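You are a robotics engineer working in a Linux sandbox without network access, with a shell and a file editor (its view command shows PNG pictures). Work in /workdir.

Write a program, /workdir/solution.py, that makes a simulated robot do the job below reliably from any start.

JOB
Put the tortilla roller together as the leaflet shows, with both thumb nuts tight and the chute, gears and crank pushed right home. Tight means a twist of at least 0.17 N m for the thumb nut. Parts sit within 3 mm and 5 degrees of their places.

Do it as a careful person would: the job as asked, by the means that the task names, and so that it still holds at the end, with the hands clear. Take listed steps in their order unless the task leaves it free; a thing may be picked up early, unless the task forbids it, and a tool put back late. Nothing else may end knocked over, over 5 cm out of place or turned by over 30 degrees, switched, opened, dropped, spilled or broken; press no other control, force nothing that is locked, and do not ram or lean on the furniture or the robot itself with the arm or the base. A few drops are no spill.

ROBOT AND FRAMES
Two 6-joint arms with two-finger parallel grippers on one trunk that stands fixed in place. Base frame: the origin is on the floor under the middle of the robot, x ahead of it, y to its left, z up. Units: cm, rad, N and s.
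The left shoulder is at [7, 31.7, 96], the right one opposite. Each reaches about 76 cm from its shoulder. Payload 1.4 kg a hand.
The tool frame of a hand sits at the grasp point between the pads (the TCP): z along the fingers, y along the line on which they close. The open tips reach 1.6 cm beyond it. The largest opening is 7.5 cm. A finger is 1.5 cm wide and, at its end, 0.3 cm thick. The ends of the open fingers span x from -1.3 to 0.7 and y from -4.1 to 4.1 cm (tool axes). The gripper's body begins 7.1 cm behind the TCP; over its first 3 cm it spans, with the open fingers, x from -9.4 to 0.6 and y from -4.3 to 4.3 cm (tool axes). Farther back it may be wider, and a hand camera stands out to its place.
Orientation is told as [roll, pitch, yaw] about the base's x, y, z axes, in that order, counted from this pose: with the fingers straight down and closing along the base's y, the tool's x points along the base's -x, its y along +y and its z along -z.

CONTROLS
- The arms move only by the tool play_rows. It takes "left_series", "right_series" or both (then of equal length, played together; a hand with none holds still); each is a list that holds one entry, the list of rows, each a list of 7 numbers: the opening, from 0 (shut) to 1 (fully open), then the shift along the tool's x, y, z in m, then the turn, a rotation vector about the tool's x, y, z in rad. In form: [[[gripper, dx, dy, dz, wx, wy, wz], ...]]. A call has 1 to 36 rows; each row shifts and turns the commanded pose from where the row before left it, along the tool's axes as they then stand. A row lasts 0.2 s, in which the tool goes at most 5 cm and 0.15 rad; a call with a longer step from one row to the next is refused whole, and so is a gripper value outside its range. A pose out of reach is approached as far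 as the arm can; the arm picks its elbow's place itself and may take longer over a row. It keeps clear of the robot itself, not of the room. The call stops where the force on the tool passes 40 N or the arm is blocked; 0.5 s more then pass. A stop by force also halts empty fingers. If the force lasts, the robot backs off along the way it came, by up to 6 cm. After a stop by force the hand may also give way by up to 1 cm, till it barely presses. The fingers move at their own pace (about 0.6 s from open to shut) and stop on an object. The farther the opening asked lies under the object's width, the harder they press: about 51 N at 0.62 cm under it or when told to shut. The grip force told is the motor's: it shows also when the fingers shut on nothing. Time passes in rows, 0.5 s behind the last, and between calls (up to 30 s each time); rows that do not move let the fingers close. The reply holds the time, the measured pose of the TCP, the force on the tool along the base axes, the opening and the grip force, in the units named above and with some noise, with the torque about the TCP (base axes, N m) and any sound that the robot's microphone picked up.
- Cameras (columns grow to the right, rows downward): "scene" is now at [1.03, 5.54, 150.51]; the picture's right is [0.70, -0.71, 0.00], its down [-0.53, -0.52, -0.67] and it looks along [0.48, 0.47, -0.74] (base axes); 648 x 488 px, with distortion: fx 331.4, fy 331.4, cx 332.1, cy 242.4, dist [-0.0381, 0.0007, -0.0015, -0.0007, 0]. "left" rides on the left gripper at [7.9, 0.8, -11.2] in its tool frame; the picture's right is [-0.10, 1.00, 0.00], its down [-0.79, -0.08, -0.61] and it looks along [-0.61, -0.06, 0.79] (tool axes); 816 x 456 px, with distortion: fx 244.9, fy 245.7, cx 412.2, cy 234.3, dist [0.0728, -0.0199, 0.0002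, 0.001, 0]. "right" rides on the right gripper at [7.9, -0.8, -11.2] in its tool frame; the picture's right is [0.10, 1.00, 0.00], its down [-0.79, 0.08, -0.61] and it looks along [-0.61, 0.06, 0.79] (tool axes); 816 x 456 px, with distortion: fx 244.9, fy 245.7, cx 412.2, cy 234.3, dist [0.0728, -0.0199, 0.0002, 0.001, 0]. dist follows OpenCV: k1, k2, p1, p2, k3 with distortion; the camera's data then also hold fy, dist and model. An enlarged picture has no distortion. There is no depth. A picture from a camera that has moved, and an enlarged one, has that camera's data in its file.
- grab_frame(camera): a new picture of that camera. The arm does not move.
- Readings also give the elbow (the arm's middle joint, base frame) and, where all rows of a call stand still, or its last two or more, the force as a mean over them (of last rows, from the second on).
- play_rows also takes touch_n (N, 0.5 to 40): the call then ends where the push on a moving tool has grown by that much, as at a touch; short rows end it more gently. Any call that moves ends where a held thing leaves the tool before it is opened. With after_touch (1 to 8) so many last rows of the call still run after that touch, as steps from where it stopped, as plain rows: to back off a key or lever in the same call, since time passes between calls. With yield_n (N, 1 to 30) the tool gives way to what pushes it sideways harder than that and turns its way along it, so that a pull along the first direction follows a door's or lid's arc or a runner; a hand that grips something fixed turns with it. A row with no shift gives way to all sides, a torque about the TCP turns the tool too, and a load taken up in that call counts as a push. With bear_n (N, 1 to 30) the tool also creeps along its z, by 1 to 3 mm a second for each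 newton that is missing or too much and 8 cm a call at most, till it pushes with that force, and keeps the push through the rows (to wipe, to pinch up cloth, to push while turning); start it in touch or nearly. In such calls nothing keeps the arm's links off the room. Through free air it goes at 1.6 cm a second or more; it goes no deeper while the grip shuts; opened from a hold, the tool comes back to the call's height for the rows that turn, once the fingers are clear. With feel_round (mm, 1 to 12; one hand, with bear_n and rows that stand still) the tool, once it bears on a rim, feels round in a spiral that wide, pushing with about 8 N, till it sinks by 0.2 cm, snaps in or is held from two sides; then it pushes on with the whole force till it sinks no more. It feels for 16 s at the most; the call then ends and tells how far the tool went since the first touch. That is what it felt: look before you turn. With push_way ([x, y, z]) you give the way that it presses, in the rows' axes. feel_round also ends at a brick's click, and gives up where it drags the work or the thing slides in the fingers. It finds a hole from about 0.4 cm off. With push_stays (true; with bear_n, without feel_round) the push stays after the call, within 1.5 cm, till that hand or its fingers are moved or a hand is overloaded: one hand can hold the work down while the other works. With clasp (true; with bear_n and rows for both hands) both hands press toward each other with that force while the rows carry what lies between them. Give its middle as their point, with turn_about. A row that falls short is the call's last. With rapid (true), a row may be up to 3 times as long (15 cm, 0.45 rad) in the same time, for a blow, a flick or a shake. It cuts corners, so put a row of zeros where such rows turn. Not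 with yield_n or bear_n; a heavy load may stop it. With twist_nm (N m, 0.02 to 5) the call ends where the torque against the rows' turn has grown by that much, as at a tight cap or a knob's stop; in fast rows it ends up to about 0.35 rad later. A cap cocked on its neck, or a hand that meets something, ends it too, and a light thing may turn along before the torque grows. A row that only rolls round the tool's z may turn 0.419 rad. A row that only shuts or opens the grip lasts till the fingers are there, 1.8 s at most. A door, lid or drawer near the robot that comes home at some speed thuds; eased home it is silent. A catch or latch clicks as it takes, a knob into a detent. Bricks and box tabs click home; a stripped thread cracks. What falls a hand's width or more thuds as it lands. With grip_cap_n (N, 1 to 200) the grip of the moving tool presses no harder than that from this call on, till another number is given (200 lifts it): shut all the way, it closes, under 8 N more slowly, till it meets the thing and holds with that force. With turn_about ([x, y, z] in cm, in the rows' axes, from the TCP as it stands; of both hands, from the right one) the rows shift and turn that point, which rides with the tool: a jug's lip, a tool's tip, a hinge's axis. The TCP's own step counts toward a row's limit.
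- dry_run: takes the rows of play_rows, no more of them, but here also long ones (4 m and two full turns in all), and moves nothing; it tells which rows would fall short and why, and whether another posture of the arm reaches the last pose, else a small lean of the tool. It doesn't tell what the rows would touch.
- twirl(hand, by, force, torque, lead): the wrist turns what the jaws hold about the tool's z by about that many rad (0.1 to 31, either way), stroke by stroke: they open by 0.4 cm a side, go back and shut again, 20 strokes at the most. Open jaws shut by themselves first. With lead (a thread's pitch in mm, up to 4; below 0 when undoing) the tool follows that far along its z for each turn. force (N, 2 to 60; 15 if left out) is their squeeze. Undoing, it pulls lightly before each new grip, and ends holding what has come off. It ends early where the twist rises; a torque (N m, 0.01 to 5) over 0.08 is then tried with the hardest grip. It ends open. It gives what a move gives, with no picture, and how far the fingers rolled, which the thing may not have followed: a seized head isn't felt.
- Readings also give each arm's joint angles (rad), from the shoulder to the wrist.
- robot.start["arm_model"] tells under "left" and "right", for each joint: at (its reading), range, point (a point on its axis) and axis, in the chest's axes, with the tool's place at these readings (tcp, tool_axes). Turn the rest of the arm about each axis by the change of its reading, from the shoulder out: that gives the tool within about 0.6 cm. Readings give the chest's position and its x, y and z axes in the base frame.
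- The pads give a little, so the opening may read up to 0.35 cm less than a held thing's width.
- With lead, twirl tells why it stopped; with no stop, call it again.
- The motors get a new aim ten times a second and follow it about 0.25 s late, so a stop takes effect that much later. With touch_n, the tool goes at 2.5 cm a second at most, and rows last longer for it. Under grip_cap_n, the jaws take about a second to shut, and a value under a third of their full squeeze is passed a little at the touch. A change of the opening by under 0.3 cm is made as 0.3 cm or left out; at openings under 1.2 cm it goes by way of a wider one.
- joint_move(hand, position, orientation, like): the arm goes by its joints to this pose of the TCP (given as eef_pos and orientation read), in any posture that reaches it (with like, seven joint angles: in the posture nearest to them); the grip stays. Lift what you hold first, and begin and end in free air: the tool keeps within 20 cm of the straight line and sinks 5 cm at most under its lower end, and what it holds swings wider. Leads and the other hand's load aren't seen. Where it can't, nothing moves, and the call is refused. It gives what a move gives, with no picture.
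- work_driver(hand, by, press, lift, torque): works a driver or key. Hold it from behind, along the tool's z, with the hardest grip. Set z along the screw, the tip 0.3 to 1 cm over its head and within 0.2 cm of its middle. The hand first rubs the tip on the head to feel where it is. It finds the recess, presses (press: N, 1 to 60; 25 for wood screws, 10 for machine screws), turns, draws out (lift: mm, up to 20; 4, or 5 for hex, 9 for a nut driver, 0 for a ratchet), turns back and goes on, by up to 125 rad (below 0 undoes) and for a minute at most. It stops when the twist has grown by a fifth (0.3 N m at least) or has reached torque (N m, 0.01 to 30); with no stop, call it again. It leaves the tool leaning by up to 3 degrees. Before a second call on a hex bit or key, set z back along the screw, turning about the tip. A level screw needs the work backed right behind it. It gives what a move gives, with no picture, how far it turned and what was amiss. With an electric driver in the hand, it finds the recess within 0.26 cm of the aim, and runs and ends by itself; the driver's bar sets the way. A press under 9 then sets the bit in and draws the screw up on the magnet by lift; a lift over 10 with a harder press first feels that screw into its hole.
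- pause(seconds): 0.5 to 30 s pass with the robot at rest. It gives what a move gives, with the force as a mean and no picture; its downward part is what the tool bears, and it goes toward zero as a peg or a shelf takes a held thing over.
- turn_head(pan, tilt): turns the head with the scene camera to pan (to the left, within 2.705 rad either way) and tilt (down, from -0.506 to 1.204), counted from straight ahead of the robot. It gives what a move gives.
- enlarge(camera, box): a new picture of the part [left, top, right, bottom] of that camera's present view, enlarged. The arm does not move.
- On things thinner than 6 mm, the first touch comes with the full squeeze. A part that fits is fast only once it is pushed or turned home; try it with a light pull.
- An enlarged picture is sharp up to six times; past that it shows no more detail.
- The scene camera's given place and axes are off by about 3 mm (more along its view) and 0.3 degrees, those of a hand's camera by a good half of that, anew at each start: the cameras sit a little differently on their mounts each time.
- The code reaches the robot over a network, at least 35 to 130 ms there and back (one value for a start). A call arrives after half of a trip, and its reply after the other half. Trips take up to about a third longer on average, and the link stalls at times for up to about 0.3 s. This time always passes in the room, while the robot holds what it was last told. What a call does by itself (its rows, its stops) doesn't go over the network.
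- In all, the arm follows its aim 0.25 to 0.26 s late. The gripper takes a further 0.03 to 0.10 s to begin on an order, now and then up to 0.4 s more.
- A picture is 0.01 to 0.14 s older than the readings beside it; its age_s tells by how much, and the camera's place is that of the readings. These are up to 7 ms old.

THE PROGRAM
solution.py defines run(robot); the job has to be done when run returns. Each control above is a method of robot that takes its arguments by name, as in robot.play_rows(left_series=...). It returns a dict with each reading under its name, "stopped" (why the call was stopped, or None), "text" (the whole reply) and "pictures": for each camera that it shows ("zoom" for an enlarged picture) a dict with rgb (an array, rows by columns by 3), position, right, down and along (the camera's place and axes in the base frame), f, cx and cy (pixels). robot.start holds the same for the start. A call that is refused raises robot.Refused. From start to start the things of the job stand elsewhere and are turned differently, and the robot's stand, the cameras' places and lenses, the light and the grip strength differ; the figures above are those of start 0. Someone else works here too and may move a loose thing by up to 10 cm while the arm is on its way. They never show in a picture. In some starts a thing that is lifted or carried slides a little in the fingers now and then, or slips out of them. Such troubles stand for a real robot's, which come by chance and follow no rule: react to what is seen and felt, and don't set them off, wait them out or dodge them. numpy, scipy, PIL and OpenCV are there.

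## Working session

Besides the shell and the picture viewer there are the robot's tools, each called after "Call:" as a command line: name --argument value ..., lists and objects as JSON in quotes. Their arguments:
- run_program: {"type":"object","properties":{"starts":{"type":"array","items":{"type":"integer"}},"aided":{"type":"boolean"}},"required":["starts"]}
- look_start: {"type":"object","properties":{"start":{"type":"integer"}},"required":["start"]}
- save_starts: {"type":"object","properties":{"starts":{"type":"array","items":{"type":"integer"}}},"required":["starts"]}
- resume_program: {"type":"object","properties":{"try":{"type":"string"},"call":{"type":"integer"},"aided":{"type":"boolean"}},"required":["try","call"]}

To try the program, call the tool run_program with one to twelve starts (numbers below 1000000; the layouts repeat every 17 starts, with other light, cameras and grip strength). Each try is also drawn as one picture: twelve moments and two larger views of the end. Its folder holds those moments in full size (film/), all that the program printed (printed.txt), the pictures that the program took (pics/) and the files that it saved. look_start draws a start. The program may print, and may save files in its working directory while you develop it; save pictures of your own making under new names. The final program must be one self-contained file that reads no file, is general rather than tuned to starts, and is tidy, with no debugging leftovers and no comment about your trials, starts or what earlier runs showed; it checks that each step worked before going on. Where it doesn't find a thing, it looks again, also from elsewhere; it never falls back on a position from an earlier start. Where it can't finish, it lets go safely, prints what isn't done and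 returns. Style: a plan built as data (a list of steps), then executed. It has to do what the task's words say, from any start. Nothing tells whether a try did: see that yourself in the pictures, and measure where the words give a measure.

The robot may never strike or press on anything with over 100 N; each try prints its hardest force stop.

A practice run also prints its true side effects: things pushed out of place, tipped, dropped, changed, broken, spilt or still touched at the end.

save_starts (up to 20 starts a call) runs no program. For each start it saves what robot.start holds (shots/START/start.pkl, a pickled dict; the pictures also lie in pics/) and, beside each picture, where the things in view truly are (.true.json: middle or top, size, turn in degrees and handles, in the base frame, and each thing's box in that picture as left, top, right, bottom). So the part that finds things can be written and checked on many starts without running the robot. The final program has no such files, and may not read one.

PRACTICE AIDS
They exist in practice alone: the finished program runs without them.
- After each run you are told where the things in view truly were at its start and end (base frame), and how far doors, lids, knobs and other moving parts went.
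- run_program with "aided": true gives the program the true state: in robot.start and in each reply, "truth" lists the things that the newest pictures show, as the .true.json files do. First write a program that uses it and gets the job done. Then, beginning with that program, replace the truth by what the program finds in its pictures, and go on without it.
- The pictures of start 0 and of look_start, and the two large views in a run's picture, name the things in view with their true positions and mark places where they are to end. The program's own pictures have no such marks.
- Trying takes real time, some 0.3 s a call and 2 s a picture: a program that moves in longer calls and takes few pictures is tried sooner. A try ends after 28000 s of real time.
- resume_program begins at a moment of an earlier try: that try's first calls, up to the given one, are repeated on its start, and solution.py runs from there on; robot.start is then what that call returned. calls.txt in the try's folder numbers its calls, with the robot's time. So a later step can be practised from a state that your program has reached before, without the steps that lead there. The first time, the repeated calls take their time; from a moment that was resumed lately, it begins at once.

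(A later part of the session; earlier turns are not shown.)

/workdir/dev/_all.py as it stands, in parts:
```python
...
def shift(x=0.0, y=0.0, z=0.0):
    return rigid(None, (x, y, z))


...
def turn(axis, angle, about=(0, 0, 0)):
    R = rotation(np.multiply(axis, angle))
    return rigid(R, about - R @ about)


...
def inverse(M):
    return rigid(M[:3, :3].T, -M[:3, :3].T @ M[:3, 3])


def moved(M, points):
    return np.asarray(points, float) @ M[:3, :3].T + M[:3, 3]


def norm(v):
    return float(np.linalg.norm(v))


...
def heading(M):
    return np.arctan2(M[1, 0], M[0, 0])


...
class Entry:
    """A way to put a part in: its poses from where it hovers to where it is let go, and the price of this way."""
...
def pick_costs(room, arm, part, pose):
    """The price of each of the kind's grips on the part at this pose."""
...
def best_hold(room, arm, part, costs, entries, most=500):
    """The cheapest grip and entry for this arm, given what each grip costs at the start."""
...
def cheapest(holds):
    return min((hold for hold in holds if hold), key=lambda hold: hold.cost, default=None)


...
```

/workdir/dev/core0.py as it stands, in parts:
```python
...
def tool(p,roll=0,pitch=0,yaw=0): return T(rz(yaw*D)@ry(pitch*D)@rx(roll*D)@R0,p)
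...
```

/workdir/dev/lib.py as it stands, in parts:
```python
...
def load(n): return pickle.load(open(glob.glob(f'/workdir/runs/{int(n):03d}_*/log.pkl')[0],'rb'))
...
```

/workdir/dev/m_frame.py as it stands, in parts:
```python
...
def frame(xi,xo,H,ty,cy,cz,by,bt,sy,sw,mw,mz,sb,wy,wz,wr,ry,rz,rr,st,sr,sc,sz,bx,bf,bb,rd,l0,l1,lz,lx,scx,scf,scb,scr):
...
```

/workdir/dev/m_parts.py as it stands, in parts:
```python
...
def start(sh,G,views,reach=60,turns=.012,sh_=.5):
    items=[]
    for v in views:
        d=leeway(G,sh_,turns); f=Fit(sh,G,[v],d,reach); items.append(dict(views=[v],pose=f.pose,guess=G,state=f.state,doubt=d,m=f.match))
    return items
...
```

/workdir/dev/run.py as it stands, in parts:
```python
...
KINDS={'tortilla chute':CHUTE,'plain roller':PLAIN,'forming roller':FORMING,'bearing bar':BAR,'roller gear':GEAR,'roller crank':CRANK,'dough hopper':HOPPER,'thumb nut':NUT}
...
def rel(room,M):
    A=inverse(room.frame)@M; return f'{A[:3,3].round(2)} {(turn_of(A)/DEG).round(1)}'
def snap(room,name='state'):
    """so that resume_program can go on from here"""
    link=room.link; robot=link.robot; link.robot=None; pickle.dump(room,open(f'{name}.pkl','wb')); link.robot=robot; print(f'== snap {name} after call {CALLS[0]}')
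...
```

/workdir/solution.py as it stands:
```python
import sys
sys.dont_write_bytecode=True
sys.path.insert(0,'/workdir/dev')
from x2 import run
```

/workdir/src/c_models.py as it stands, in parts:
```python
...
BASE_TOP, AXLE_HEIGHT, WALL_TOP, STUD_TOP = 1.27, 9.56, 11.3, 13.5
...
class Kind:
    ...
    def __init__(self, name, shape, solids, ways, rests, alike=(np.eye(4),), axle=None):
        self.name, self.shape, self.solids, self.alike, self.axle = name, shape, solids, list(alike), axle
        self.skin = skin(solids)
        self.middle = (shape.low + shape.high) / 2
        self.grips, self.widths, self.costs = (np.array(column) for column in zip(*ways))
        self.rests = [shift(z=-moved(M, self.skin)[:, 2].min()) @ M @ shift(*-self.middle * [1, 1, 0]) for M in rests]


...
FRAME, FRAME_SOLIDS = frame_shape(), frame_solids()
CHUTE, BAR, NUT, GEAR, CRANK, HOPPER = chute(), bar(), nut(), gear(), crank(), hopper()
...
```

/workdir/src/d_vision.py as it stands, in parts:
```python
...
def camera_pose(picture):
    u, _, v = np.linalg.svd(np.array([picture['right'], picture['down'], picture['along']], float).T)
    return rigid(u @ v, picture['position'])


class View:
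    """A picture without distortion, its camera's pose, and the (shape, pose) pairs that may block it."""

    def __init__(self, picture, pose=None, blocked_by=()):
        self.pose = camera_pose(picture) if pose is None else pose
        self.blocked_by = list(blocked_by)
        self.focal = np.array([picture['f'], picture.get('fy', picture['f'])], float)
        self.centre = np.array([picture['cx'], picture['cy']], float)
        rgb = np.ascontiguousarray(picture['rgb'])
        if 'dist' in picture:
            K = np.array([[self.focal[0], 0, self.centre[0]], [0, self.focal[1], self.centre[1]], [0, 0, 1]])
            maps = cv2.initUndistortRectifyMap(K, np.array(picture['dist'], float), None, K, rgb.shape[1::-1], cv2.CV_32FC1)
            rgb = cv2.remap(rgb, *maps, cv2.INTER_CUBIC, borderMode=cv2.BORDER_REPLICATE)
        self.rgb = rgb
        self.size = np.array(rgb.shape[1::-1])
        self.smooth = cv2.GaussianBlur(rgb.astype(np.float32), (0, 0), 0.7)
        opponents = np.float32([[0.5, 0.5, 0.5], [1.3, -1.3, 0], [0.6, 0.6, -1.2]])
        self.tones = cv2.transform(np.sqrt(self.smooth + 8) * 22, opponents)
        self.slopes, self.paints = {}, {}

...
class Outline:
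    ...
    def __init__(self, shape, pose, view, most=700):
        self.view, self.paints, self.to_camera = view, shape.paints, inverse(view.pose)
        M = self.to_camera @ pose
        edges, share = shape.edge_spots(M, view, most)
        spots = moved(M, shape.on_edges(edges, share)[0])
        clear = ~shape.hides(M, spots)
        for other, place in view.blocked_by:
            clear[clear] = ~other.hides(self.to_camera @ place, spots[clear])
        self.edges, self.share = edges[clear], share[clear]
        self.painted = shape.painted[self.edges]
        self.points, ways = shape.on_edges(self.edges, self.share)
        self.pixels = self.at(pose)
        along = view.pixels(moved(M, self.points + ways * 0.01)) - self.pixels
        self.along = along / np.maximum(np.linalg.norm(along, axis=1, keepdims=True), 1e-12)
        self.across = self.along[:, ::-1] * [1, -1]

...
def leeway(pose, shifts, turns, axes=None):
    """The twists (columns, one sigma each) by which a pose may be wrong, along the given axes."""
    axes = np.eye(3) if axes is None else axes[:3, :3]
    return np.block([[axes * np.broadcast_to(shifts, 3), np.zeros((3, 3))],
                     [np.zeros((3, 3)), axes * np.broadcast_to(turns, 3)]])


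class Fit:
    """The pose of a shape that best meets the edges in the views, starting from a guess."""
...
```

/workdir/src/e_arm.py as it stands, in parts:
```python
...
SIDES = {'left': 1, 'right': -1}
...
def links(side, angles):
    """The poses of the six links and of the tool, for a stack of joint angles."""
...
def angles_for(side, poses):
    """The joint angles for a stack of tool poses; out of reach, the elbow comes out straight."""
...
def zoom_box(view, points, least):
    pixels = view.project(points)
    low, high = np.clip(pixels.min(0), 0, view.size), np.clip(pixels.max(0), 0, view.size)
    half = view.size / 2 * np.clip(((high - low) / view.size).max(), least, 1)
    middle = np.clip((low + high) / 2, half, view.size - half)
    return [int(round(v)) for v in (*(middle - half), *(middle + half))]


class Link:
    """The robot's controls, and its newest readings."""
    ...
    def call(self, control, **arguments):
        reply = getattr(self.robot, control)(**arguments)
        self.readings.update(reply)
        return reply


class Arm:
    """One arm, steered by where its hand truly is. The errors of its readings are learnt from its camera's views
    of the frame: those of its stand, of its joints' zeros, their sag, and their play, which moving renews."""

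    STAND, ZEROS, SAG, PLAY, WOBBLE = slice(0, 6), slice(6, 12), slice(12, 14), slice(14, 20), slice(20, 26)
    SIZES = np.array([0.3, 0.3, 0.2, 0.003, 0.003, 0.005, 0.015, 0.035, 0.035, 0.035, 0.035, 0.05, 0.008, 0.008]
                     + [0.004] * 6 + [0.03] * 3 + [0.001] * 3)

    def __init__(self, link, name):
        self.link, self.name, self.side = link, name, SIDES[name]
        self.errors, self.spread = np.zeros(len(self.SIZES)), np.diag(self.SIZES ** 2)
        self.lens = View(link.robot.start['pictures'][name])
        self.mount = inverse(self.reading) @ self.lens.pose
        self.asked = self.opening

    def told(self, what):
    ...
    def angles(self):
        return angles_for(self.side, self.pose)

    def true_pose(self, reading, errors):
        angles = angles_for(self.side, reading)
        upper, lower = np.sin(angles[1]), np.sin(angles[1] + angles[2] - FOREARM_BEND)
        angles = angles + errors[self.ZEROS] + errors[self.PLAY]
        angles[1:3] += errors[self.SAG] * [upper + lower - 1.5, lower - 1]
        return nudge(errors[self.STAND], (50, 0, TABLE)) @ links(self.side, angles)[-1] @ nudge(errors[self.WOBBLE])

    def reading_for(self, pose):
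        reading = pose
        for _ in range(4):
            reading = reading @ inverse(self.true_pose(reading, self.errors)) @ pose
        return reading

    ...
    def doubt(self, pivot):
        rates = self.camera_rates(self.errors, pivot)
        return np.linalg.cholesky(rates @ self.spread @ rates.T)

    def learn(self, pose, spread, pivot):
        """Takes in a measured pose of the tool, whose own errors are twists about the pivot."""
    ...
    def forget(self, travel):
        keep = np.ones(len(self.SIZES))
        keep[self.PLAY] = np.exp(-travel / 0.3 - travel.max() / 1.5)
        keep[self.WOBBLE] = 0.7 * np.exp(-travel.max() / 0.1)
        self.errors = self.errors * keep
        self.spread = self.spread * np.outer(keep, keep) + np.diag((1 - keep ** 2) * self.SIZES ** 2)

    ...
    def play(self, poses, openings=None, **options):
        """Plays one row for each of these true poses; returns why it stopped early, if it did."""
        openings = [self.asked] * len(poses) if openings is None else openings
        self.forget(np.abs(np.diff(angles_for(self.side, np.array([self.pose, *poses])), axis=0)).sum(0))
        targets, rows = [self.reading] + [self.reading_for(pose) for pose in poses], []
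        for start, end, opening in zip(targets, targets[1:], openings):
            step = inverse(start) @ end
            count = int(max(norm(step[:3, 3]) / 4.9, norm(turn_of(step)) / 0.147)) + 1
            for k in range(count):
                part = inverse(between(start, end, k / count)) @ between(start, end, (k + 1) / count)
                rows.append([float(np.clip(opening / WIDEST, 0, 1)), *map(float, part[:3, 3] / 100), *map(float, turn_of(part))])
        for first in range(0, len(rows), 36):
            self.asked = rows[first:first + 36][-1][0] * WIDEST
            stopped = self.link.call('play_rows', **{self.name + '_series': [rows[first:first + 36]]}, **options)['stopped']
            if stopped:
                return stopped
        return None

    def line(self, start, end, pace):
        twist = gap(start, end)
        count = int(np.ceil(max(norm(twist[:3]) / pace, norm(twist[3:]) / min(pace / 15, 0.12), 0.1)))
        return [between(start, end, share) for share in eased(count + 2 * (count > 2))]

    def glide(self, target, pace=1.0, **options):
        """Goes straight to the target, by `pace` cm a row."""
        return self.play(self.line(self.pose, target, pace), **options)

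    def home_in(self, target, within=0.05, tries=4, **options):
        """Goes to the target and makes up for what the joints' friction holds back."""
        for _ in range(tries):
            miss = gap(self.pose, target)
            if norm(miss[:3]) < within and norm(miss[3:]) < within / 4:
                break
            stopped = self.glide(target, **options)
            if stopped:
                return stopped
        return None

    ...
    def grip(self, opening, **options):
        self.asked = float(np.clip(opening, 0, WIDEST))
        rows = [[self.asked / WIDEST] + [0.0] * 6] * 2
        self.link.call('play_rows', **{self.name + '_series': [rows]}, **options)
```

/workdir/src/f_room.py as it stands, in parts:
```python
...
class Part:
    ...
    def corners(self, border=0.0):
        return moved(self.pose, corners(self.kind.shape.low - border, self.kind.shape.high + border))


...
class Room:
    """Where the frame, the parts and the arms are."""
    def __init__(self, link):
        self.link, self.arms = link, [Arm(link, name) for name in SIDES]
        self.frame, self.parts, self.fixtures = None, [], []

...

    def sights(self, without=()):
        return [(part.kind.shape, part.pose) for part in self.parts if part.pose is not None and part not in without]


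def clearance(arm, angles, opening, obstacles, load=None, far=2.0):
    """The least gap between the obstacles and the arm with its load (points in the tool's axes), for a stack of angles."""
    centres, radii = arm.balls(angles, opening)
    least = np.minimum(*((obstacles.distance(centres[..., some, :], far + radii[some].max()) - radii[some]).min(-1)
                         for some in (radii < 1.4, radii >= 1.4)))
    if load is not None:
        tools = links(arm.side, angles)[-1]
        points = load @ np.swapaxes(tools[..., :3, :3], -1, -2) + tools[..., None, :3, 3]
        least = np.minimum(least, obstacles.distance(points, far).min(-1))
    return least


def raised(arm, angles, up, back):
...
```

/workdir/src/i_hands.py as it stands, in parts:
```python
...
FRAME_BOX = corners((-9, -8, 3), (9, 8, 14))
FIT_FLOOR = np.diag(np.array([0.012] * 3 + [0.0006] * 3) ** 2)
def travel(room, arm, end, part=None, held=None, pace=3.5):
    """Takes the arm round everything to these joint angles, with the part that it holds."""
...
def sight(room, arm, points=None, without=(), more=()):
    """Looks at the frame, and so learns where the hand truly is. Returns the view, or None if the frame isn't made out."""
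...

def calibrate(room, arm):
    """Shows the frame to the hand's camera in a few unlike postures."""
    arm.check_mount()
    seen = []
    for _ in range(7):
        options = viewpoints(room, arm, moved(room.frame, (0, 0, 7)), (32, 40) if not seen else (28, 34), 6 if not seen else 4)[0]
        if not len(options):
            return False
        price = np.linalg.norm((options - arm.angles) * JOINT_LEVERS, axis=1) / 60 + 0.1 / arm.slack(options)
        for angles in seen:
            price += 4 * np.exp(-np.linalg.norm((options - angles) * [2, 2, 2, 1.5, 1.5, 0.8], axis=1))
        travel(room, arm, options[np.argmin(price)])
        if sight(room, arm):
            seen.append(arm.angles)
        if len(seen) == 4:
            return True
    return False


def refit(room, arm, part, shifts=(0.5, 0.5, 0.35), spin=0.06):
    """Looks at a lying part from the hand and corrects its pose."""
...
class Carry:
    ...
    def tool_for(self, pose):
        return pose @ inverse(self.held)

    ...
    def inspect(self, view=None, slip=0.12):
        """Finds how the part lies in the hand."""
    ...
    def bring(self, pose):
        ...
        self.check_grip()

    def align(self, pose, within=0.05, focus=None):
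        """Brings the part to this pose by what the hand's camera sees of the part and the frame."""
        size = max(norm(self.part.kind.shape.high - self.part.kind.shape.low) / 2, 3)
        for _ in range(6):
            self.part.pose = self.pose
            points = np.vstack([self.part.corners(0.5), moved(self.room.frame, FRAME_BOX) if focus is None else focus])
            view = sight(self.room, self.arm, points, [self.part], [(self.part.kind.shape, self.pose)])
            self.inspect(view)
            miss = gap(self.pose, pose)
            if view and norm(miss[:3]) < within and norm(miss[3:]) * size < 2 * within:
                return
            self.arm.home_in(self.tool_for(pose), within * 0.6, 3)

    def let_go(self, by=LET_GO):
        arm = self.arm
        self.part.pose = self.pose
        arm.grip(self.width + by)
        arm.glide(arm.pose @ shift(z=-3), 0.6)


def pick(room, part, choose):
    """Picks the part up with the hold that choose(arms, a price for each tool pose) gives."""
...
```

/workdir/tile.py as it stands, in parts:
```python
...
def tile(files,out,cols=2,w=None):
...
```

```bash
cd /workdir && python - <<'E'
s=open('src/e_arm.py').read()
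s=s.replace("+ [0.004] * 6 + [0.03] * 3 + [0.001] * 3)","+ [0.0015, 0.003, 0.003, 0.004, 0.006, 0.008] + [0.03] * 3 + [0.001] * 3)\n    BACKLASH = 0.0021")
s=s.replace("        self.asked = self.opening\n","        self.asked, self.lag = self.opening, 0.0\n")
s=s.replace("        angles[1:3] += errors[self.SAG] * [upper + lower - 1.5, lower - 1]","        angles[:3] += [self.lag, *errors[self.SAG] * [upper + lower - 1.5, lower - 1]]")
a=s.index("        self.forget(np.abs(np.diff("); b=s.index("        for start, end, opening in zip(")
s=s[:a]+'''        angles = angles_for(self.side, np.array([self.pose, *poses]))
        self.forget(np.abs(np.diff(angles, axis=0)).sum(0))
        targets, rows, swing = [self.reading], [], angles[0, 0]
        for pose, next_swing in zip(poses, angles[1:, 0]):
            if abs(next_swing - swing) > 0.0008:
                self.lag, swing = -self.BACKLASH * np.sign(next_swing - swing), next_swing
            targets.append(self.reading_for(pose))
'''+s[b:]
s=s.replace('''                return stopped
        return None

    def line(''','''                return stopped
        overshoot = angles_for(self.side, self.reading)[0] - angles_for(self.side, targets[-1])[0]
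        if overshoot * self.lag > 0:
            self.lag = np.clip(self.lag - overshoot / 2, -self.BACKLASH, self.BACKLASH)
        return None

    def line(''')
s=s.replace("def home_in(self, target, within=0.05, tries=4, **options):","def home_in(self, target, within=0.07, tries=3, **options):")
s=s.replace("norm(miss[3:]) < within / 4","norm(miss[3:]) < within / 6")
s+='''

class Head:
    """The scene camera, turned toward the work."""

    def __init__(self, link):
        self.link, self.correction = link, np.eye(4)
        self.lens = View(link.robot.start['pictures']['scene'])

    def face(self, point):
        way = point - self.lens.pose[:3, 3]
        self.link.call('turn_head', pan=float(np.arctan2(way[1], way[0])), tilt=float(min(np.arctan2(-way[2], norm(way[:2])), 1.2)))
        self.lens, self.correction = View(self.link.call('grab_frame', camera='scene')['pictures']['scene']), np.eye(4)

    def correct(self, motion):
        self.correction, self.lens.pose = motion @ self.correction, motion @ self.lens.pose

    def look(self, points, least=0.17):
        picture = self.link.call('enlarge', camera='scene', box=zoom_box(self.lens, points, least))['pictures']['zoom']
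        return View(picture, self.correction @ camera_pose(picture))
'''
open('src/e_arm.py','w').write(s)
s=open('src/d_vision.py').read()
s=s.replace("        self.blocked_by = list(blocked_by)\n","        self.blocked_by, self.balls = list(blocked_by), None\n")
s=s.replace('''and the (shape, pose) pairs that may block it."""''','''and the (shape, pose) pairs and balls that may block it."""''')
s=s.replace('''        self.edges, self.share = edges[clear], share[clear]
''','''        if view.balls is not None:
            clear &= ~behind_balls(spots, moved(self.to_camera, view.balls[0]), view.balls[1])
        self.edges, self.share = edges[clear], share[clear]
''')
s=s.replace('''class View:''','''def behind_balls(spots, centres, radii):
    """Which spots the balls hide from the origin."""
    ranges = np.linalg.norm(spots, axis=1, keepdims=True)
    along = spots / ranges @ centres.T
    return (((centres ** 2).sum(1) - along ** 2 < radii ** 2) & (along < ranges) & (along > 0)).any(1)


class View:''')
open('src/d_vision.py','w').write(s)
s=open('src/f_room.py').read()
s=s.replace("self.link, self.arms = link, [Arm(link, name) for name in SIDES]","self.link, self.head, self.arms = link, Head(link), [Arm(link, name) for name in SIDES]")
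s=s.replace('''    def sights(self, without=()):
        return [(part.kind.shape, part.pose) for part in self.parts if part.pose is not None and part not in without]
''','''    def sights(self, without=()):
        return [(part.kind.shape, part.pose) for part in self.parts if part.pose is not None and part not in without]

    def arm_balls(self):
        balls = [arm.balls(arm.angles, arm.opening) for arm in self.arms]
        for arm in self.arms:
            shoulder, elbow = (M[:3, 3] for M in links(arm.side, arm.angles)[1:3])
            balls.append((np.linspace(shoulder, elbow, 6), np.full(6, 5.0)))
        return np.vstack([centres for centres, _ in balls]), np.concatenate([radii for _, radii in balls]) + 0.25

    def scene(self, points, without=(), least=0.17):
        """A scene picture of these points that knows what stands in the way."""
        view = self.head.look(points, least)
        view.blocked_by, view.balls = self.sights(without), self.arm_balls()
        return view
''')
open('src/f_room.py','w').write(s)
s=open('src/i_hands.py').read()
a=s.index("    def align(self"); b=s.index("    def let_go(")
s=s[:a]+'''    def watch(self):
        """Looks at the part with the scene camera, and so learns where the hand is."""
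        view = self.room.scene(self.part.corners(1.0), [self.part])
        view.blocked_by.append((FRAME, self.room.frame))
        pivot = self.part.centre
        fit = Fit(self.part.kind.shape, self.pose, [view], 2 * self.arm.doubt(pivot), pivot=pivot)
        if fit.match < 0.55 or fit.count < 120:
            return False
        self.arm.learn(self.tool_for(fit.pose), fit.spread + 9 * FIT_FLOOR, pivot)
        return True

    def measure(self, focus=None):
        """Finds the part's pose from what the cameras see of it and of the frame."""
        self.part.pose = self.pose
        points = np.vstack([self.part.corners(0.5), moved(self.room.frame, FRAME_BOX) if focus is None else focus])
        view = sight(self.room, self.arm, points, [self.part], [(self.part.kind.shape, self.pose)])
        self.inspect(view)
        known = (self.part.kind.size > 12 and self.watch()) or view is not None
        self.part.pose = self.pose
        return known

    def align(self, pose, within=0.08, focus=None):
        for _ in range(5):
            known = self.measure(focus)
            miss = gap(self.pose, pose)
            if known and norm(miss[:3]) < within and norm(miss[3:]) * max(self.part.kind.size, 6) < 3 * within:
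                return
            self.arm.home_in(self.tool_for(pose), within * 0.8)

'''+s[b:]
open('src/i_hands.py','w').write(s)
s=open('src/c_models.py').read()
s=s.replace("        self.middle = (shape.low + shape.high) / 2\n","        self.middle, self.size = (shape.low + shape.high) / 2, (shape.high - shape.low).max()\n")
open('src/c_models.py','w').write(s)
s=open('src/i_hands.py').read()
s=s.replace('''def calibrate(room, arm):''','''def tools_at(point, azimuths, leans, rolls, contact):
    """Tool poses that put the contact (tool axes) on the point, leaning from straight down toward each azimuth."""
    turns = np.array([(azimuth, -lean, roll) for azimuth in azimuths for lean in leans for roll in rolls])
    tools = np.tile(np.eye(4), (len(turns), 1, 1))
    tools[:, :3, :3] = Rotation.from_euler('ZYZ', turns).as_matrix() @ DOWNWARD
    tools[:, :3, 3] = point - tools[:, :3, :3] @ contact
    return tools, turns


def calibrate(room, arm):''')
open('src/i_hands.py','w').write(s)
E
cat >> dev/run.py <<'E'
import core0,json
def setup(robot,k=1,F=(54.87,7.56,-89.9)):
    room=Room(Link(robot)); room.frame=shift(*F[:2],74)@turn(Z,F[2]*DEG)
    room.parts=[Part(KINDS[t['name']],true_pose(t)) for t in json.load(open(f'/workdir/shots/{k}/pics/000_scene.true.json'))['things'] if t['name'] in KINDS]
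    room.home={a.name:angles_for(a.side,core0.tool([24,30*a.side,101])) for a in room.arms}
    for a in room.arms: travel(room,a,room.home[a.name])
    room.head.face(room.frame[:3,3])
    v=room.scene(moved(room.frame,corners((-10,-10,0),(10,10,14)))); f=Fit(FRAME,room.frame,[v],leeway(room.frame,.4,.006)); room.head.correct(room.frame@inverse(f.pose))
    for a in room.arms:
        print(calibrate(room,a),a.errors[:14]); travel(room,a,room.home[a.name])
    snap(room,'cal'); return room
def chooser(room,part,entries):
    def choose(arms,near):
        def costs(a):
            c=pick_costs(room,a,part,part.pose)
            if near is not None: c+=8*np.linalg.norm((part.pose@part.kind.grips)[:,:3,:3]-near[:3,:3],axis=(1,2))
            return c
        t=time.process_time(); h=cheapest(best_hold(room,a,part,costs(a),entries) for a in arms)
        T=inverse(room.frame)@h.entry.poses[-1]@h.grip; print(f'hold {h.arm.name} cost={h.cost:.2f} z={T[:3,2].round(2)} y={T[:3,1].round(2)} p={T[:3,3].round(2)} pickz={(part.pose@h.grip)[:3,2].round(2)} {h.entry.notes} {time.process_time()-t:.1f}s'); return h
    return choose
E
cat > dev/x1.py <<'E'
from run import *
@guarded
def run(robot):
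    room=setup(robot); F=room.frame
    part=room.parts[0]
    entries=[Entry([F@shift(0,y,z) for y,z in((-14.9,3),(-10,3),(-6.5,2.6),(-6.5,BASE_TOP))])]
    c,e=pick(room,part,chooser(room,part,entries)); a=c.arm
    c.bring(e.poses[0]); c.align(e.poses[0],.1); VERB[0]=1
    a.glide(c.tool_for(e.poses[1]),.5,touch_n=12); c.measure(); print(rel(room,c.pose))
    a.glide(c.tool_for(e.poses[2]),.5,touch_n=12); a.glide(c.tool_for(e.poses[3]),.3,touch_n=8); c.measure(); print(rel(room,c.pose)); c.let_go()
    refit(room,a,part,(.2,.3,.2),.02); print(rel(room,part.pose))
    snap(room,'chute')
    a.grip(0)
    T=tools_at(moved(part.pose,(0,-5.5,.95)),[heading(F)+np.pi/2],[55*DEG],[0],np.array([.6,0,1.55]))[0][0]
    travel(room,a,angles_for(a.side,T@shift(z=-3))); a.glide(T,.5)
    for k in range(14):
        a.glide(shift(*F[:3,1]*.5-Z*.03)@a.pose,.25)
        if k%2: 
            v=room.scene(part.corners(2),[part]); v.blocked_by.append((FRAME,F)); part.pose=Fit(CHUTE,part.pose,[v],leeway(F,(.1,1,.05),.01,F)).pose; print(rel(room,part.pose))
        if norm(a.force)>30: break
    a.glide(a.pose@shift(z=-4),1); snap(room,'chute2')
E
./mk.sh x1
```

```text
(no output)
```

Call:
run_program --starts '[1]' --aided true

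```text
start 1: the program ran to its end; ended at 88 s after 59 calls; force stops 0; side effects: tr chute is still touched; picture: runs/010_start1/film.png
truly, at the start (base frame, cm): tortilla chute middle [59.4, -10.7, 76.9], turned -92.0 degrees; plain roller middle [64.6, 35.9, 76.8], turned -87.0 degrees; forming roller middle [57.4, 35.1, 76.8], turned -87.0 degrees; bearing bar middle [69.0, 6.9, 75.0], turned -161.0 degrees; bearing bar middle [36.7, 12.9, 75.0], turned -118.0 degrees; roller gear middle [47.0, 42.5, 76.8], turned -55.0 degrees; roller gear middle [36.5, 26.2, 76.0], turned -37.0 degrees; roller crank middle [38.6, -25.3, 75.1], turned -92.0 degrees; dough hopper middle [54.3, -29.0, 77.9], turned -119.0 degrees; thumb nut middle [37.8, 6.0, 74.8], turned -88.0 degrees; thumb nut middle [41.1, -8.3, 74.8], turned 109.0 degrees; drying board middle [57.2, 35.3, 74.7], turned -87.0 degrees
truly, at the end (base frame, cm): tortilla chute middle [48.9, 8.1, 78.1], turned -90.0 degrees; plain roller middle [64.6, 35.9, 76.8], turned -87.0 degrees; forming roller middle [57.4, 35.1, 76.8], turned -87.0 degrees; bearing bar middle [69.0, 6.9, 75.0], turned -161.0 degrees; bearing bar middle [36.7, 12.9, 75.0], turned -118.0 degrees; roller gear middle [47.0, 42.5, 76.8], turned -55.0 degrees; roller gear middle [36.5, 26.2, 76.0], turned -37.0 degrees; roller crank middle [38.6, -25.3, 75.1], turned -92.0 degrees; dough hopper middle [54.3, -29.0, 77.9], turned -119.0 degrees; thumb nut middle [37.8, 6.0, 74.8], turned -88.0 degrees; thumb nut middle [41.1, -8.3, 74.8], turned 109.0 degrees; drying board middle [57.2, 35.3, 74.7], turned -87.0 degrees; tortilla roller leaflet middle [85.2, 12.1, 87.3], turned -93.0 degrees
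, 0.04, -0.02] o=0.23 g=58.0  
   fit#21 frame m=0.77 n=187 d=[-0.05  0.04  0.04] [-0.1 -0.1  0.2] 0.1s
   fit#22 chute m=0.85 n=451 d=[ 0.01 -0.   -0.01] [0. 0. 0.] 0.0s
   fit#23 chute m=0.89 n=294 d=[0.02 0.   0.  ] [-0.  -0.1  0.1] 0.0s
[ 0.14 -9.9   3.1 ] [ 0.3  0.2 -0.3]
   call47 right {'touch_n': 12} p=[43.77, 1.54, 80.17] f=[-3.4, -4.1, -0.9] tq=[-0.09, 0.01, -0.04] o=0.23 g=58.4  
   call48 right {'touch_n': 8} p=[43.69, 1.58, 78.79] f=[0.3, 0.0, -0.4] tq=[-0.1, 0.07, -0.04] o=0.23 g=57.8  
   fit#24 frame m=0.84 n=122 d=[-0.06  0.07  0.02] [-0.1 -0.1  0.1] 0.1s
   fit#25 chute m=0.83 n=446 d=[-0.01 -0.    0.  ] [-0. -0. -0.] 0.0s
   fit#26 chute m=0.87 n=266 d=[0.01 0.02 0.  ] [-0.   0.   0.1] 0.0s
[ 0.04 -6.49  1.29] [-0.  -0.1  0.1]
   call51 right {} p=[43.99, 1.81, 78.89] f=[1.6, 0.9, 0.1] tq=[-0.03, 0.05, -0.04] o=1.04 g=0.1  
   call52 right {} p=[42.5, 2.03, 81.31] f=[2.2, 1.3, -1.3] tq=[0.01, 0.03, 0.01] o=1.04 g=0.1  
   fit#27 chute m=0.84 n=468 d=[ 0.    0.06 -0.02] [ 0.3 -0.1  0.1] 0.1s
[-0.03 -6.48  1.26] [0.1 0.2 0.2]
== snap chute after call 53
   call54 right {} p=[42.44, 1.97, 81.34] f=[2.0, 2.0, -1.5] tq=[0.0, 0.01, -0.01] o=0.0 g=39.3  
   call55 right {} p=[39.13, 8.23, 79.76] f=[1.1, 0.0, 0.7] tq=[-0.04, 0.05, 0.02] o=0.0 g=39.7  
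   call56 right {} p=[41.74, 8.15, 77.81] f=[-2.5, -2.5, 4.4] tq=[-0.04, 0.01, 0.04] o=0.0 g=39.9  
   call57 right {} p=[42.36, 8.21, 77.88] f=[-1.8, -0.9, 2.1] tq=[-0.01, -0.05, -0.01] o=0.0 g=39.8  
   call58 right {} p=[42.8, 8.23, 77.95] f=[-1.5, -1.2, 1.9] tq=[0.01, 0.0, -0.01] o=0.0 g=39.7  
Traceback (most recent call last):
  File "/workdir/dev/run.py", line 44, in run
    try: f(robot)
         ~^^^^^^^
  File "/workdir/dev/x1.py", line 19, in run
    v=room.scene(part.corners(2),[part]); v.blocked_by.append((FRAME,F)); part.pose=Fit(CHUTE,part.pose,[v],leeway(F,(.1,1,.05),.01,F)).pose; print(rel(room,part.pose))
                                                                                    ~~~^^^^^^^^^^^^^^^^^^^^^^^^^^^^^^^^^^^^^^^^^^^^^^^^
  File "/workdir/dev/run.py", line 7, in fit_logged
    t=time.process_time(); _fit(self,shape,guess,views,doubt,*a,**k); t=time.process_time()-t
                           ~~~~^^^^^^^^^^^^^^^^^^^^^^^^^^^^^^^^^^^^^
  File "/workdir/dev/_all.py", line 588, in __init__
    self.pivot = moved(guess, (shape.low + shape.high) / 2) if pivot is None else pivot
                               ^^^^^^^^^
AttributeError: 'Kind' object has no attribute 'low'
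```

```bash
cd /workdir && sed -n '14,48p' runs/010_start1/printed.txt | cut -c1-200
```

```text
== snap cal after call 25
hold right cost=1.49 z=[-0.    0.5  -0.87] y=[-1.  0.  0.] p=[  6.55 -11.16   4.56] pickz=[ 0.5  -0.02 -0.87] {} 0.0s
   fit#12 chute m=0.86 n=514 d=[ 0.29 -0.4  -0.02] [-0.1 -0.1 -0. ] 0.1s
hold right cost=1.84 z=[-0.    0.5  -0.87] y=[-1.  0.  0.] p=[  6.55 -11.16   4.56] pickz=[ 0.5  -0.02 -0.86] {} 0.0s
   fit#13 chute m=0.79 n=517 d=[ 0.05 -0.13  0.01] [-0.3 -0.  -0.3] 0.1s
   fit#14 chute m=0.84 n=451 d=[-0.19 -0.01  0.  ] [-0.2  0.2  0.1] 0.1s
   fit#15 frame m=0.73 n=93 d=[ 0.1  -0.17  0.25] [-0.  -0.3 -0.2] 0.1s
   fit#16 chute m=0.85 n=454 d=[ 0.  0. -0.] [-0.2  0.   0. ] 0.1s
   fit#17 chute m=0.88 n=274 d=[-0.08  0.14 -0.11] [-0.1  0.1  0. ] 0.1s
   fit#18 frame m=0.78 n=99 d=[-0.1   0.11  0.16] [ 0.2 -0.   0.3] 0.0s
   fit#19 chute m=0.85 n=451 d=[ 0.  0. -0.] [0. 0. 0.] 0.1s
   fit#20 chute m=0.85 n=275 d=[ 0.13 -0.06 -0.08] [-0.2 -0.  -0.3] 0.1s
   call44 right {'touch_n': 12} p=[40.23, 1.43, 80.51] f=[-1.4, -1.4, -1.7] tq=[-0.12, 0.04, -0.02] o=0.23 g=58.0  
   fit#21 frame m=0.77 n=187 d=[-0.05  0.04  0.04] [-0.1 -0.1  0.2] 0.1s
   fit#22 chute m=0.85 n=451 d=[ 0.01 -0.   -0.01] [0. 0. 0.] 0.0s
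   fit#23 chute m=0.89 n=294 d=[0.02 0.   0.  ] [-0.  -0.1  0.1] 0.0s
[ 0.14 -9.9   3.1 ] [ 0.3  0.2 -0.3]
   call47 right {'touch_n': 12} p=[43.77, 1.54, 80.17] f=[-3.4, -4.1, -0.9] tq=[-0.09, 0.01, -0.04] o=0.23 g=58.4  
   call48 right {'touch_n': 8} p=[43.69, 1.58, 78.79] f=[0.3, 0.0, -0.4] tq=[-0.1, 0.07, -0.04] o=0.23 g=57.8  
   fit#24 frame m=0.84 n=122 d=[-0.06  0.07  0.02] [-0.1 -0.1  0.1] 0.1s
   fit#25 chute m=0.83 n=446 d=[-0.01 -0.    0.  ] [-0. -0. -0.] 0.0s
   fit#26 chute m=0.87 n=266 d=[0.01 0.02 0.  ] [-0.   0.   0.1] 0.0s
[ 0.04 -6.49  1.29] [-0.  -0.1  0.1]
   call51 right {} p=[43.99, 1.81, 78.89] f=[1.6, 0.9, 0.1] tq=[-0.03, 0.05, -0.04] o=1.04 g=0.1  
   call52 right {} p=[42.5, 2.03, 81.31] f=[2.2, 1.3, -1.3] tq=[0.01, 0.03, 0.01] o=1.04 g=0.1  
   fit#27 chute m=0.84 n=468 d=[ 0.    0.06 -0.02] [ 0.3 -0.1  0.1] 0.1s
[-0.03 -6.48  1.26] [0.1 0.2 0.2]
== snap chute after call 53
   call54 right {} p=[42.44, 1.97, 81.34] f=[2.0, 2.0, -1.5] tq=[0.0, 0.01, -0.01] o=0.0 g=39.3  
   call55 right {} p=[39.13, 8.23, 79.76] f=[1.1, 0.0, 0.7] tq=[-0.04, 0.05, 0.02] o=0.0 g=39.7  
   call56 right {} p=[41.74, 8.15, 77.81] f=[-2.5, -2.5, 4.4] tq=[-0.04, 0.01, 0.04] o=0.0 g=39.9  
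   call57 right {} p=[42.36, 8.21, 77.88] f=[-1.8, -0.9, 2.1] tq=[-0.01, -0.05, -0.01] o=0.0 g=39.8  
   call58 right {} p=[42.8, 8.23, 77.95] f=[-1.5, -1.2, 1.9] tq=[0.01, 0.0, -0.01] o=0.0 g=39.7  
Traceback (most recent call last):
  File "/workdir/dev/run.py", line 44, in run
```

```bash
cd /workdir; ls; wc -l src/*.py dev/*.py; cat mk.sh; cat dev/run.py; cat dev/x1.py
```

```text
dev
fits.sh
mk.sh
montage.py
pics
runs
shots
solution.py
src
start0
tile.py
truths.py
    77 src/a_geometry.py
   172 src/b_shape.py
   184 src/c_models.py
   212 src/d_vision.py
   274 src/e_arm.py
   117 src/f_room.py
    94 src/g_plan.py
   166 src/i_hands.py
  1296 dev/_all.py
    32 dev/bundle.py
    88 dev/core0.py
    28 dev/e1.py
    52 dev/e2.py
    18 dev/e3.py
    17 dev/grid.py
    32 dev/lib.py
    13 dev/ls.py
    16 dev/m_fing.py
    22 dev/m_fing2.py
    25 dev/m_frame.py
    47 dev/m_parts.py
    24 dev/m_parts2.py
    18 dev/m_parts3.py
    67 dev/run.py
    10 dev/t1.py
    17 dev/t2.py
    18 dev/t3.py
    15 dev/t4.py
    21 dev/x1.py
    28 dev/x2.py
  3200 total
#!/bin/bash
# make a stub solution.py that runs dev/$1.py
cat > /workdir/solution.py <<F
import sys
sys.dont_write_bytecode=True
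sys.path.insert(0,'/workdir/dev')
from $1 import run
F
"""dev harness: the real sources + logging"""
from lib import *
import lib, os, traceback
LOG=[]; N=[0]
_fit=Fit.__init__
def fit_logged(self,shape,guess,views,doubt,*a,**k):
    t=time.process_time(); _fit(self,shape,guess,views,doubt,*a,**k); t=time.process_time()-t
    if k.get('most',700)<300: return
    name=next((x.name.split()[0] for x in vars(lib).values() if isinstance(x,Kind) and x.shape is shape),'frame' if shape is FRAME else 'other')
    tw=doubt@self.state; N[0]+=1
    print(f'   fit#{N[0]} {name} m={self.match:.2f} n={self.count} d={tw[:3].round(2)} {(tw[3:]/DEG).round(1)} {t:.1f}s')
    os.makedirs('fits',exist_ok=True); cv2.imwrite(f'fits/{N[0]:03d}.jpg',draw(views[0],[(shape,self.pose)],txt=f'{N[0]} {name} {self.match:.2f}',most=900))
Fit.__init__=fit_logged
_learn=Arm.learn
def learn_logged(self,pose,spread,pivot):
    LOG.append(dict(arm=self.name,reading=self.reading,pose=pose,spread=spread,pivot=pivot,before=self.pose,opening=self.opening,t=self.link.readings['time'])); _learn(self,pose,spread,pivot)
Arm.learn=learn_logged
_call=Link.call; VERB=[0]; CALLS=[0]
def call_logged(self,control,**a):
    r=_call(self,control,**a); CALLS[0]+=1
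    if control not in('enlarge','grab_frame') and (VERB[0] or r['stopped']):
        h='left' if 'left_series' in a or a.get('hand')=='left' else 'right'
        print(f"   call{CALLS[0]} {h} {({k:v for k,v in a.items() if 'series' not in k})} p={r[h+'_eef_pos']} f={r[h+'_wrist_force']} tq={r[h+'_wrist_torque']} o={r[h+'_opening']} g={r[h+'_gripper_force']} {r['stopped'] or ''}",[l for l in r['text'].split('\n') if 'sound' in l.lower() or 'hear' in l.lower() or 'felt' in l.lower()] or '')
    return r
Link.call=call_logged
KINDS={'tortilla chute':CHUTE,'plain roller':PLAIN,'forming roller':FORMING,'bearing bar':BAR,'roller gear':GEAR,'roller crank':CRANK,'dough hopper':HOPPER,'thumb nut':NUT}
def true_pose(t):
    k=KINDS[t['name']]; R=turn(Z,t['yaw']*DEG)@turn(X,(90 if k is CRANK else -t['tilt'])*DEG)
    return shift(*t['centre'])@R@shift(*-k.middle)
def rel(room,M):
    A=inverse(room.frame)@M; return f'{A[:3,3].round(2)} {(turn_of(A)/DEG).round(1)}'
def snap(room,name='state'):
    """so that resume_program can go on from here"""
    link=room.link; robot=link.robot; link.robot=None; pickle.dump(room,open(f'{name}.pkl','wb')); link.robot=robot; print(f'== snap {name} after call {CALLS[0]}')
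def unsnap(robot,run,name):
    room=pickle.load(open(glob.glob(f'/workdir/runs/{int(run):03d}_*/{name}.pkl')[0],'rb')); room.link.robot=robot; room.link.readings.update(robot.start)
    for p in room.parts: p.kind=next(k for k in KINDS.values() if k.name==p.kind.name)
    return room
def photo(room,pts,name,least=.17):
    lens=View(room.link.call('grab_frame',camera='scene')['pictures']['scene'])
    p=room.link.call('enlarge',camera='scene',box=zoom_box(lens,pts,least))['pictures']['zoom']; cv2.imwrite(name+'.png',p['rgb'][:,:,::-1]); return View(p)
def guarded(f):
    def run(robot):
        try: f(robot)
        except Exception: traceback.print_exc(file=sys.stdout)
        pickle.dump(LOG,open('learn.pkl','wb'))
    return run
import core0,json
def setup(robot,k=1,F=(54.87,7.56,-89.9)):
    room=Room(Link(robot)); room.frame=shift(*F[:2],74)@turn(Z,F[2]*DEG)
    room.parts=[Part(KINDS[t['name']],true_pose(t)) for t in json.load(open(f'/workdir/shots/{k}/pics/000_scene.true.json'))['things'] if t['name'] in KINDS]
    room.home={a.name:angles_for(a.side,core0.tool([24,30*a.side,101])) for a in room.arms}
    for a in room.arms: travel(room,a,room.home[a.name])
    room.head.face(room.frame[:3,3])
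    v=room.scene(moved(room.frame,corners((-10,-10,0),(10,10,14)))); f=Fit(FRAME,room.frame,[v],leeway(room.frame,.4,.006)); room.head.correct(room.frame@inverse(f.pose))
    for a in room.arms:
        print(calibrate(room,a),a.errors[:14]); travel(room,a,room.home[a.name])
    snap(room,'cal'); return room
def chooser(room,part,entries):
    def choose(arms,near):
        def costs(a):
            c=pick_costs(room,a,part,part.pose)
            if near is not None: c+=8*np.linalg.norm((part.pose@part.kind.grips)[:,:3,:3]-near[:3,:3],axis=(1,2))
            return c
        t=time.process_time(); h=cheapest(best_hold(room,a,part,costs(a),entries) for a in arms)
        T=inverse(room.frame)@h.entry.poses[-1]@h.grip; print(f'hold {h.arm.name} cost={h.cost:.2f} z={T[:3,2].round(2)} y={T[:3,1].round(2)} p={T[:3,3].round(2)} pickz={(part.pose@h.grip)[:3,2].round(2)} {h.entry.notes} {time.process_time()-t:.1f}s'); return h
    return choose
from run import *
@guarded
def run(robot):
    room=setup(robot); F=room.frame
    part=room.parts[0]
    entries=[Entry([F@shift(0,y,z) for y,z in((-14.9,3),(-10,3),(-6.5,2.6),(-6.5,BASE_TOP))])]
    c,e=pick(room,part,chooser(room,part,entries)); a=c.arm
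    c.bring(e.poses[0]); c.align(e.poses[0],.1); VERB[0]=1
    a.glide(c.tool_for(e.poses[1]),.5,touch_n=12); c.measure(); print(rel(room,c.pose))
    a.glide(c.tool_for(e.poses[2]),.5,touch_n=12); a.glide(c.tool_for(e.poses[3]),.3,touch_n=8); c.measure(); print(rel(room,c.pose)); c.let_go()
    refit(room,a,part,(.2,.3,.2),.02); print(rel(room,part.pose))
    snap(room,'chute')
    a.grip(0)
    T=tools_at(moved(part.pose,(0,-5.5,.95)),[heading(F)+np.pi/2],[55*DEG],[0],np.array([.6,0,1.55]))[0][0]
    travel(room,a,angles_for(a.side,T@shift(z=-3))); a.glide(T,.5)
    for k in range(14):
        a.glide(shift(*F[:3,1]*.5-Z*.03)@a.pose,.25)
        if k%2: 
            v=room.scene(part.corners(2),[part]); v.blocked_by.append((FRAME,F)); part.pose=Fit(CHUTE,part.pose,[v],leeway(F,(.1,1,.05),.01,F)).pose; print(rel(room,part.pose))
        if norm(a.force)>30: break
    a.glide(a.pose@shift(z=-4),1); snap(room,'chute2')
```

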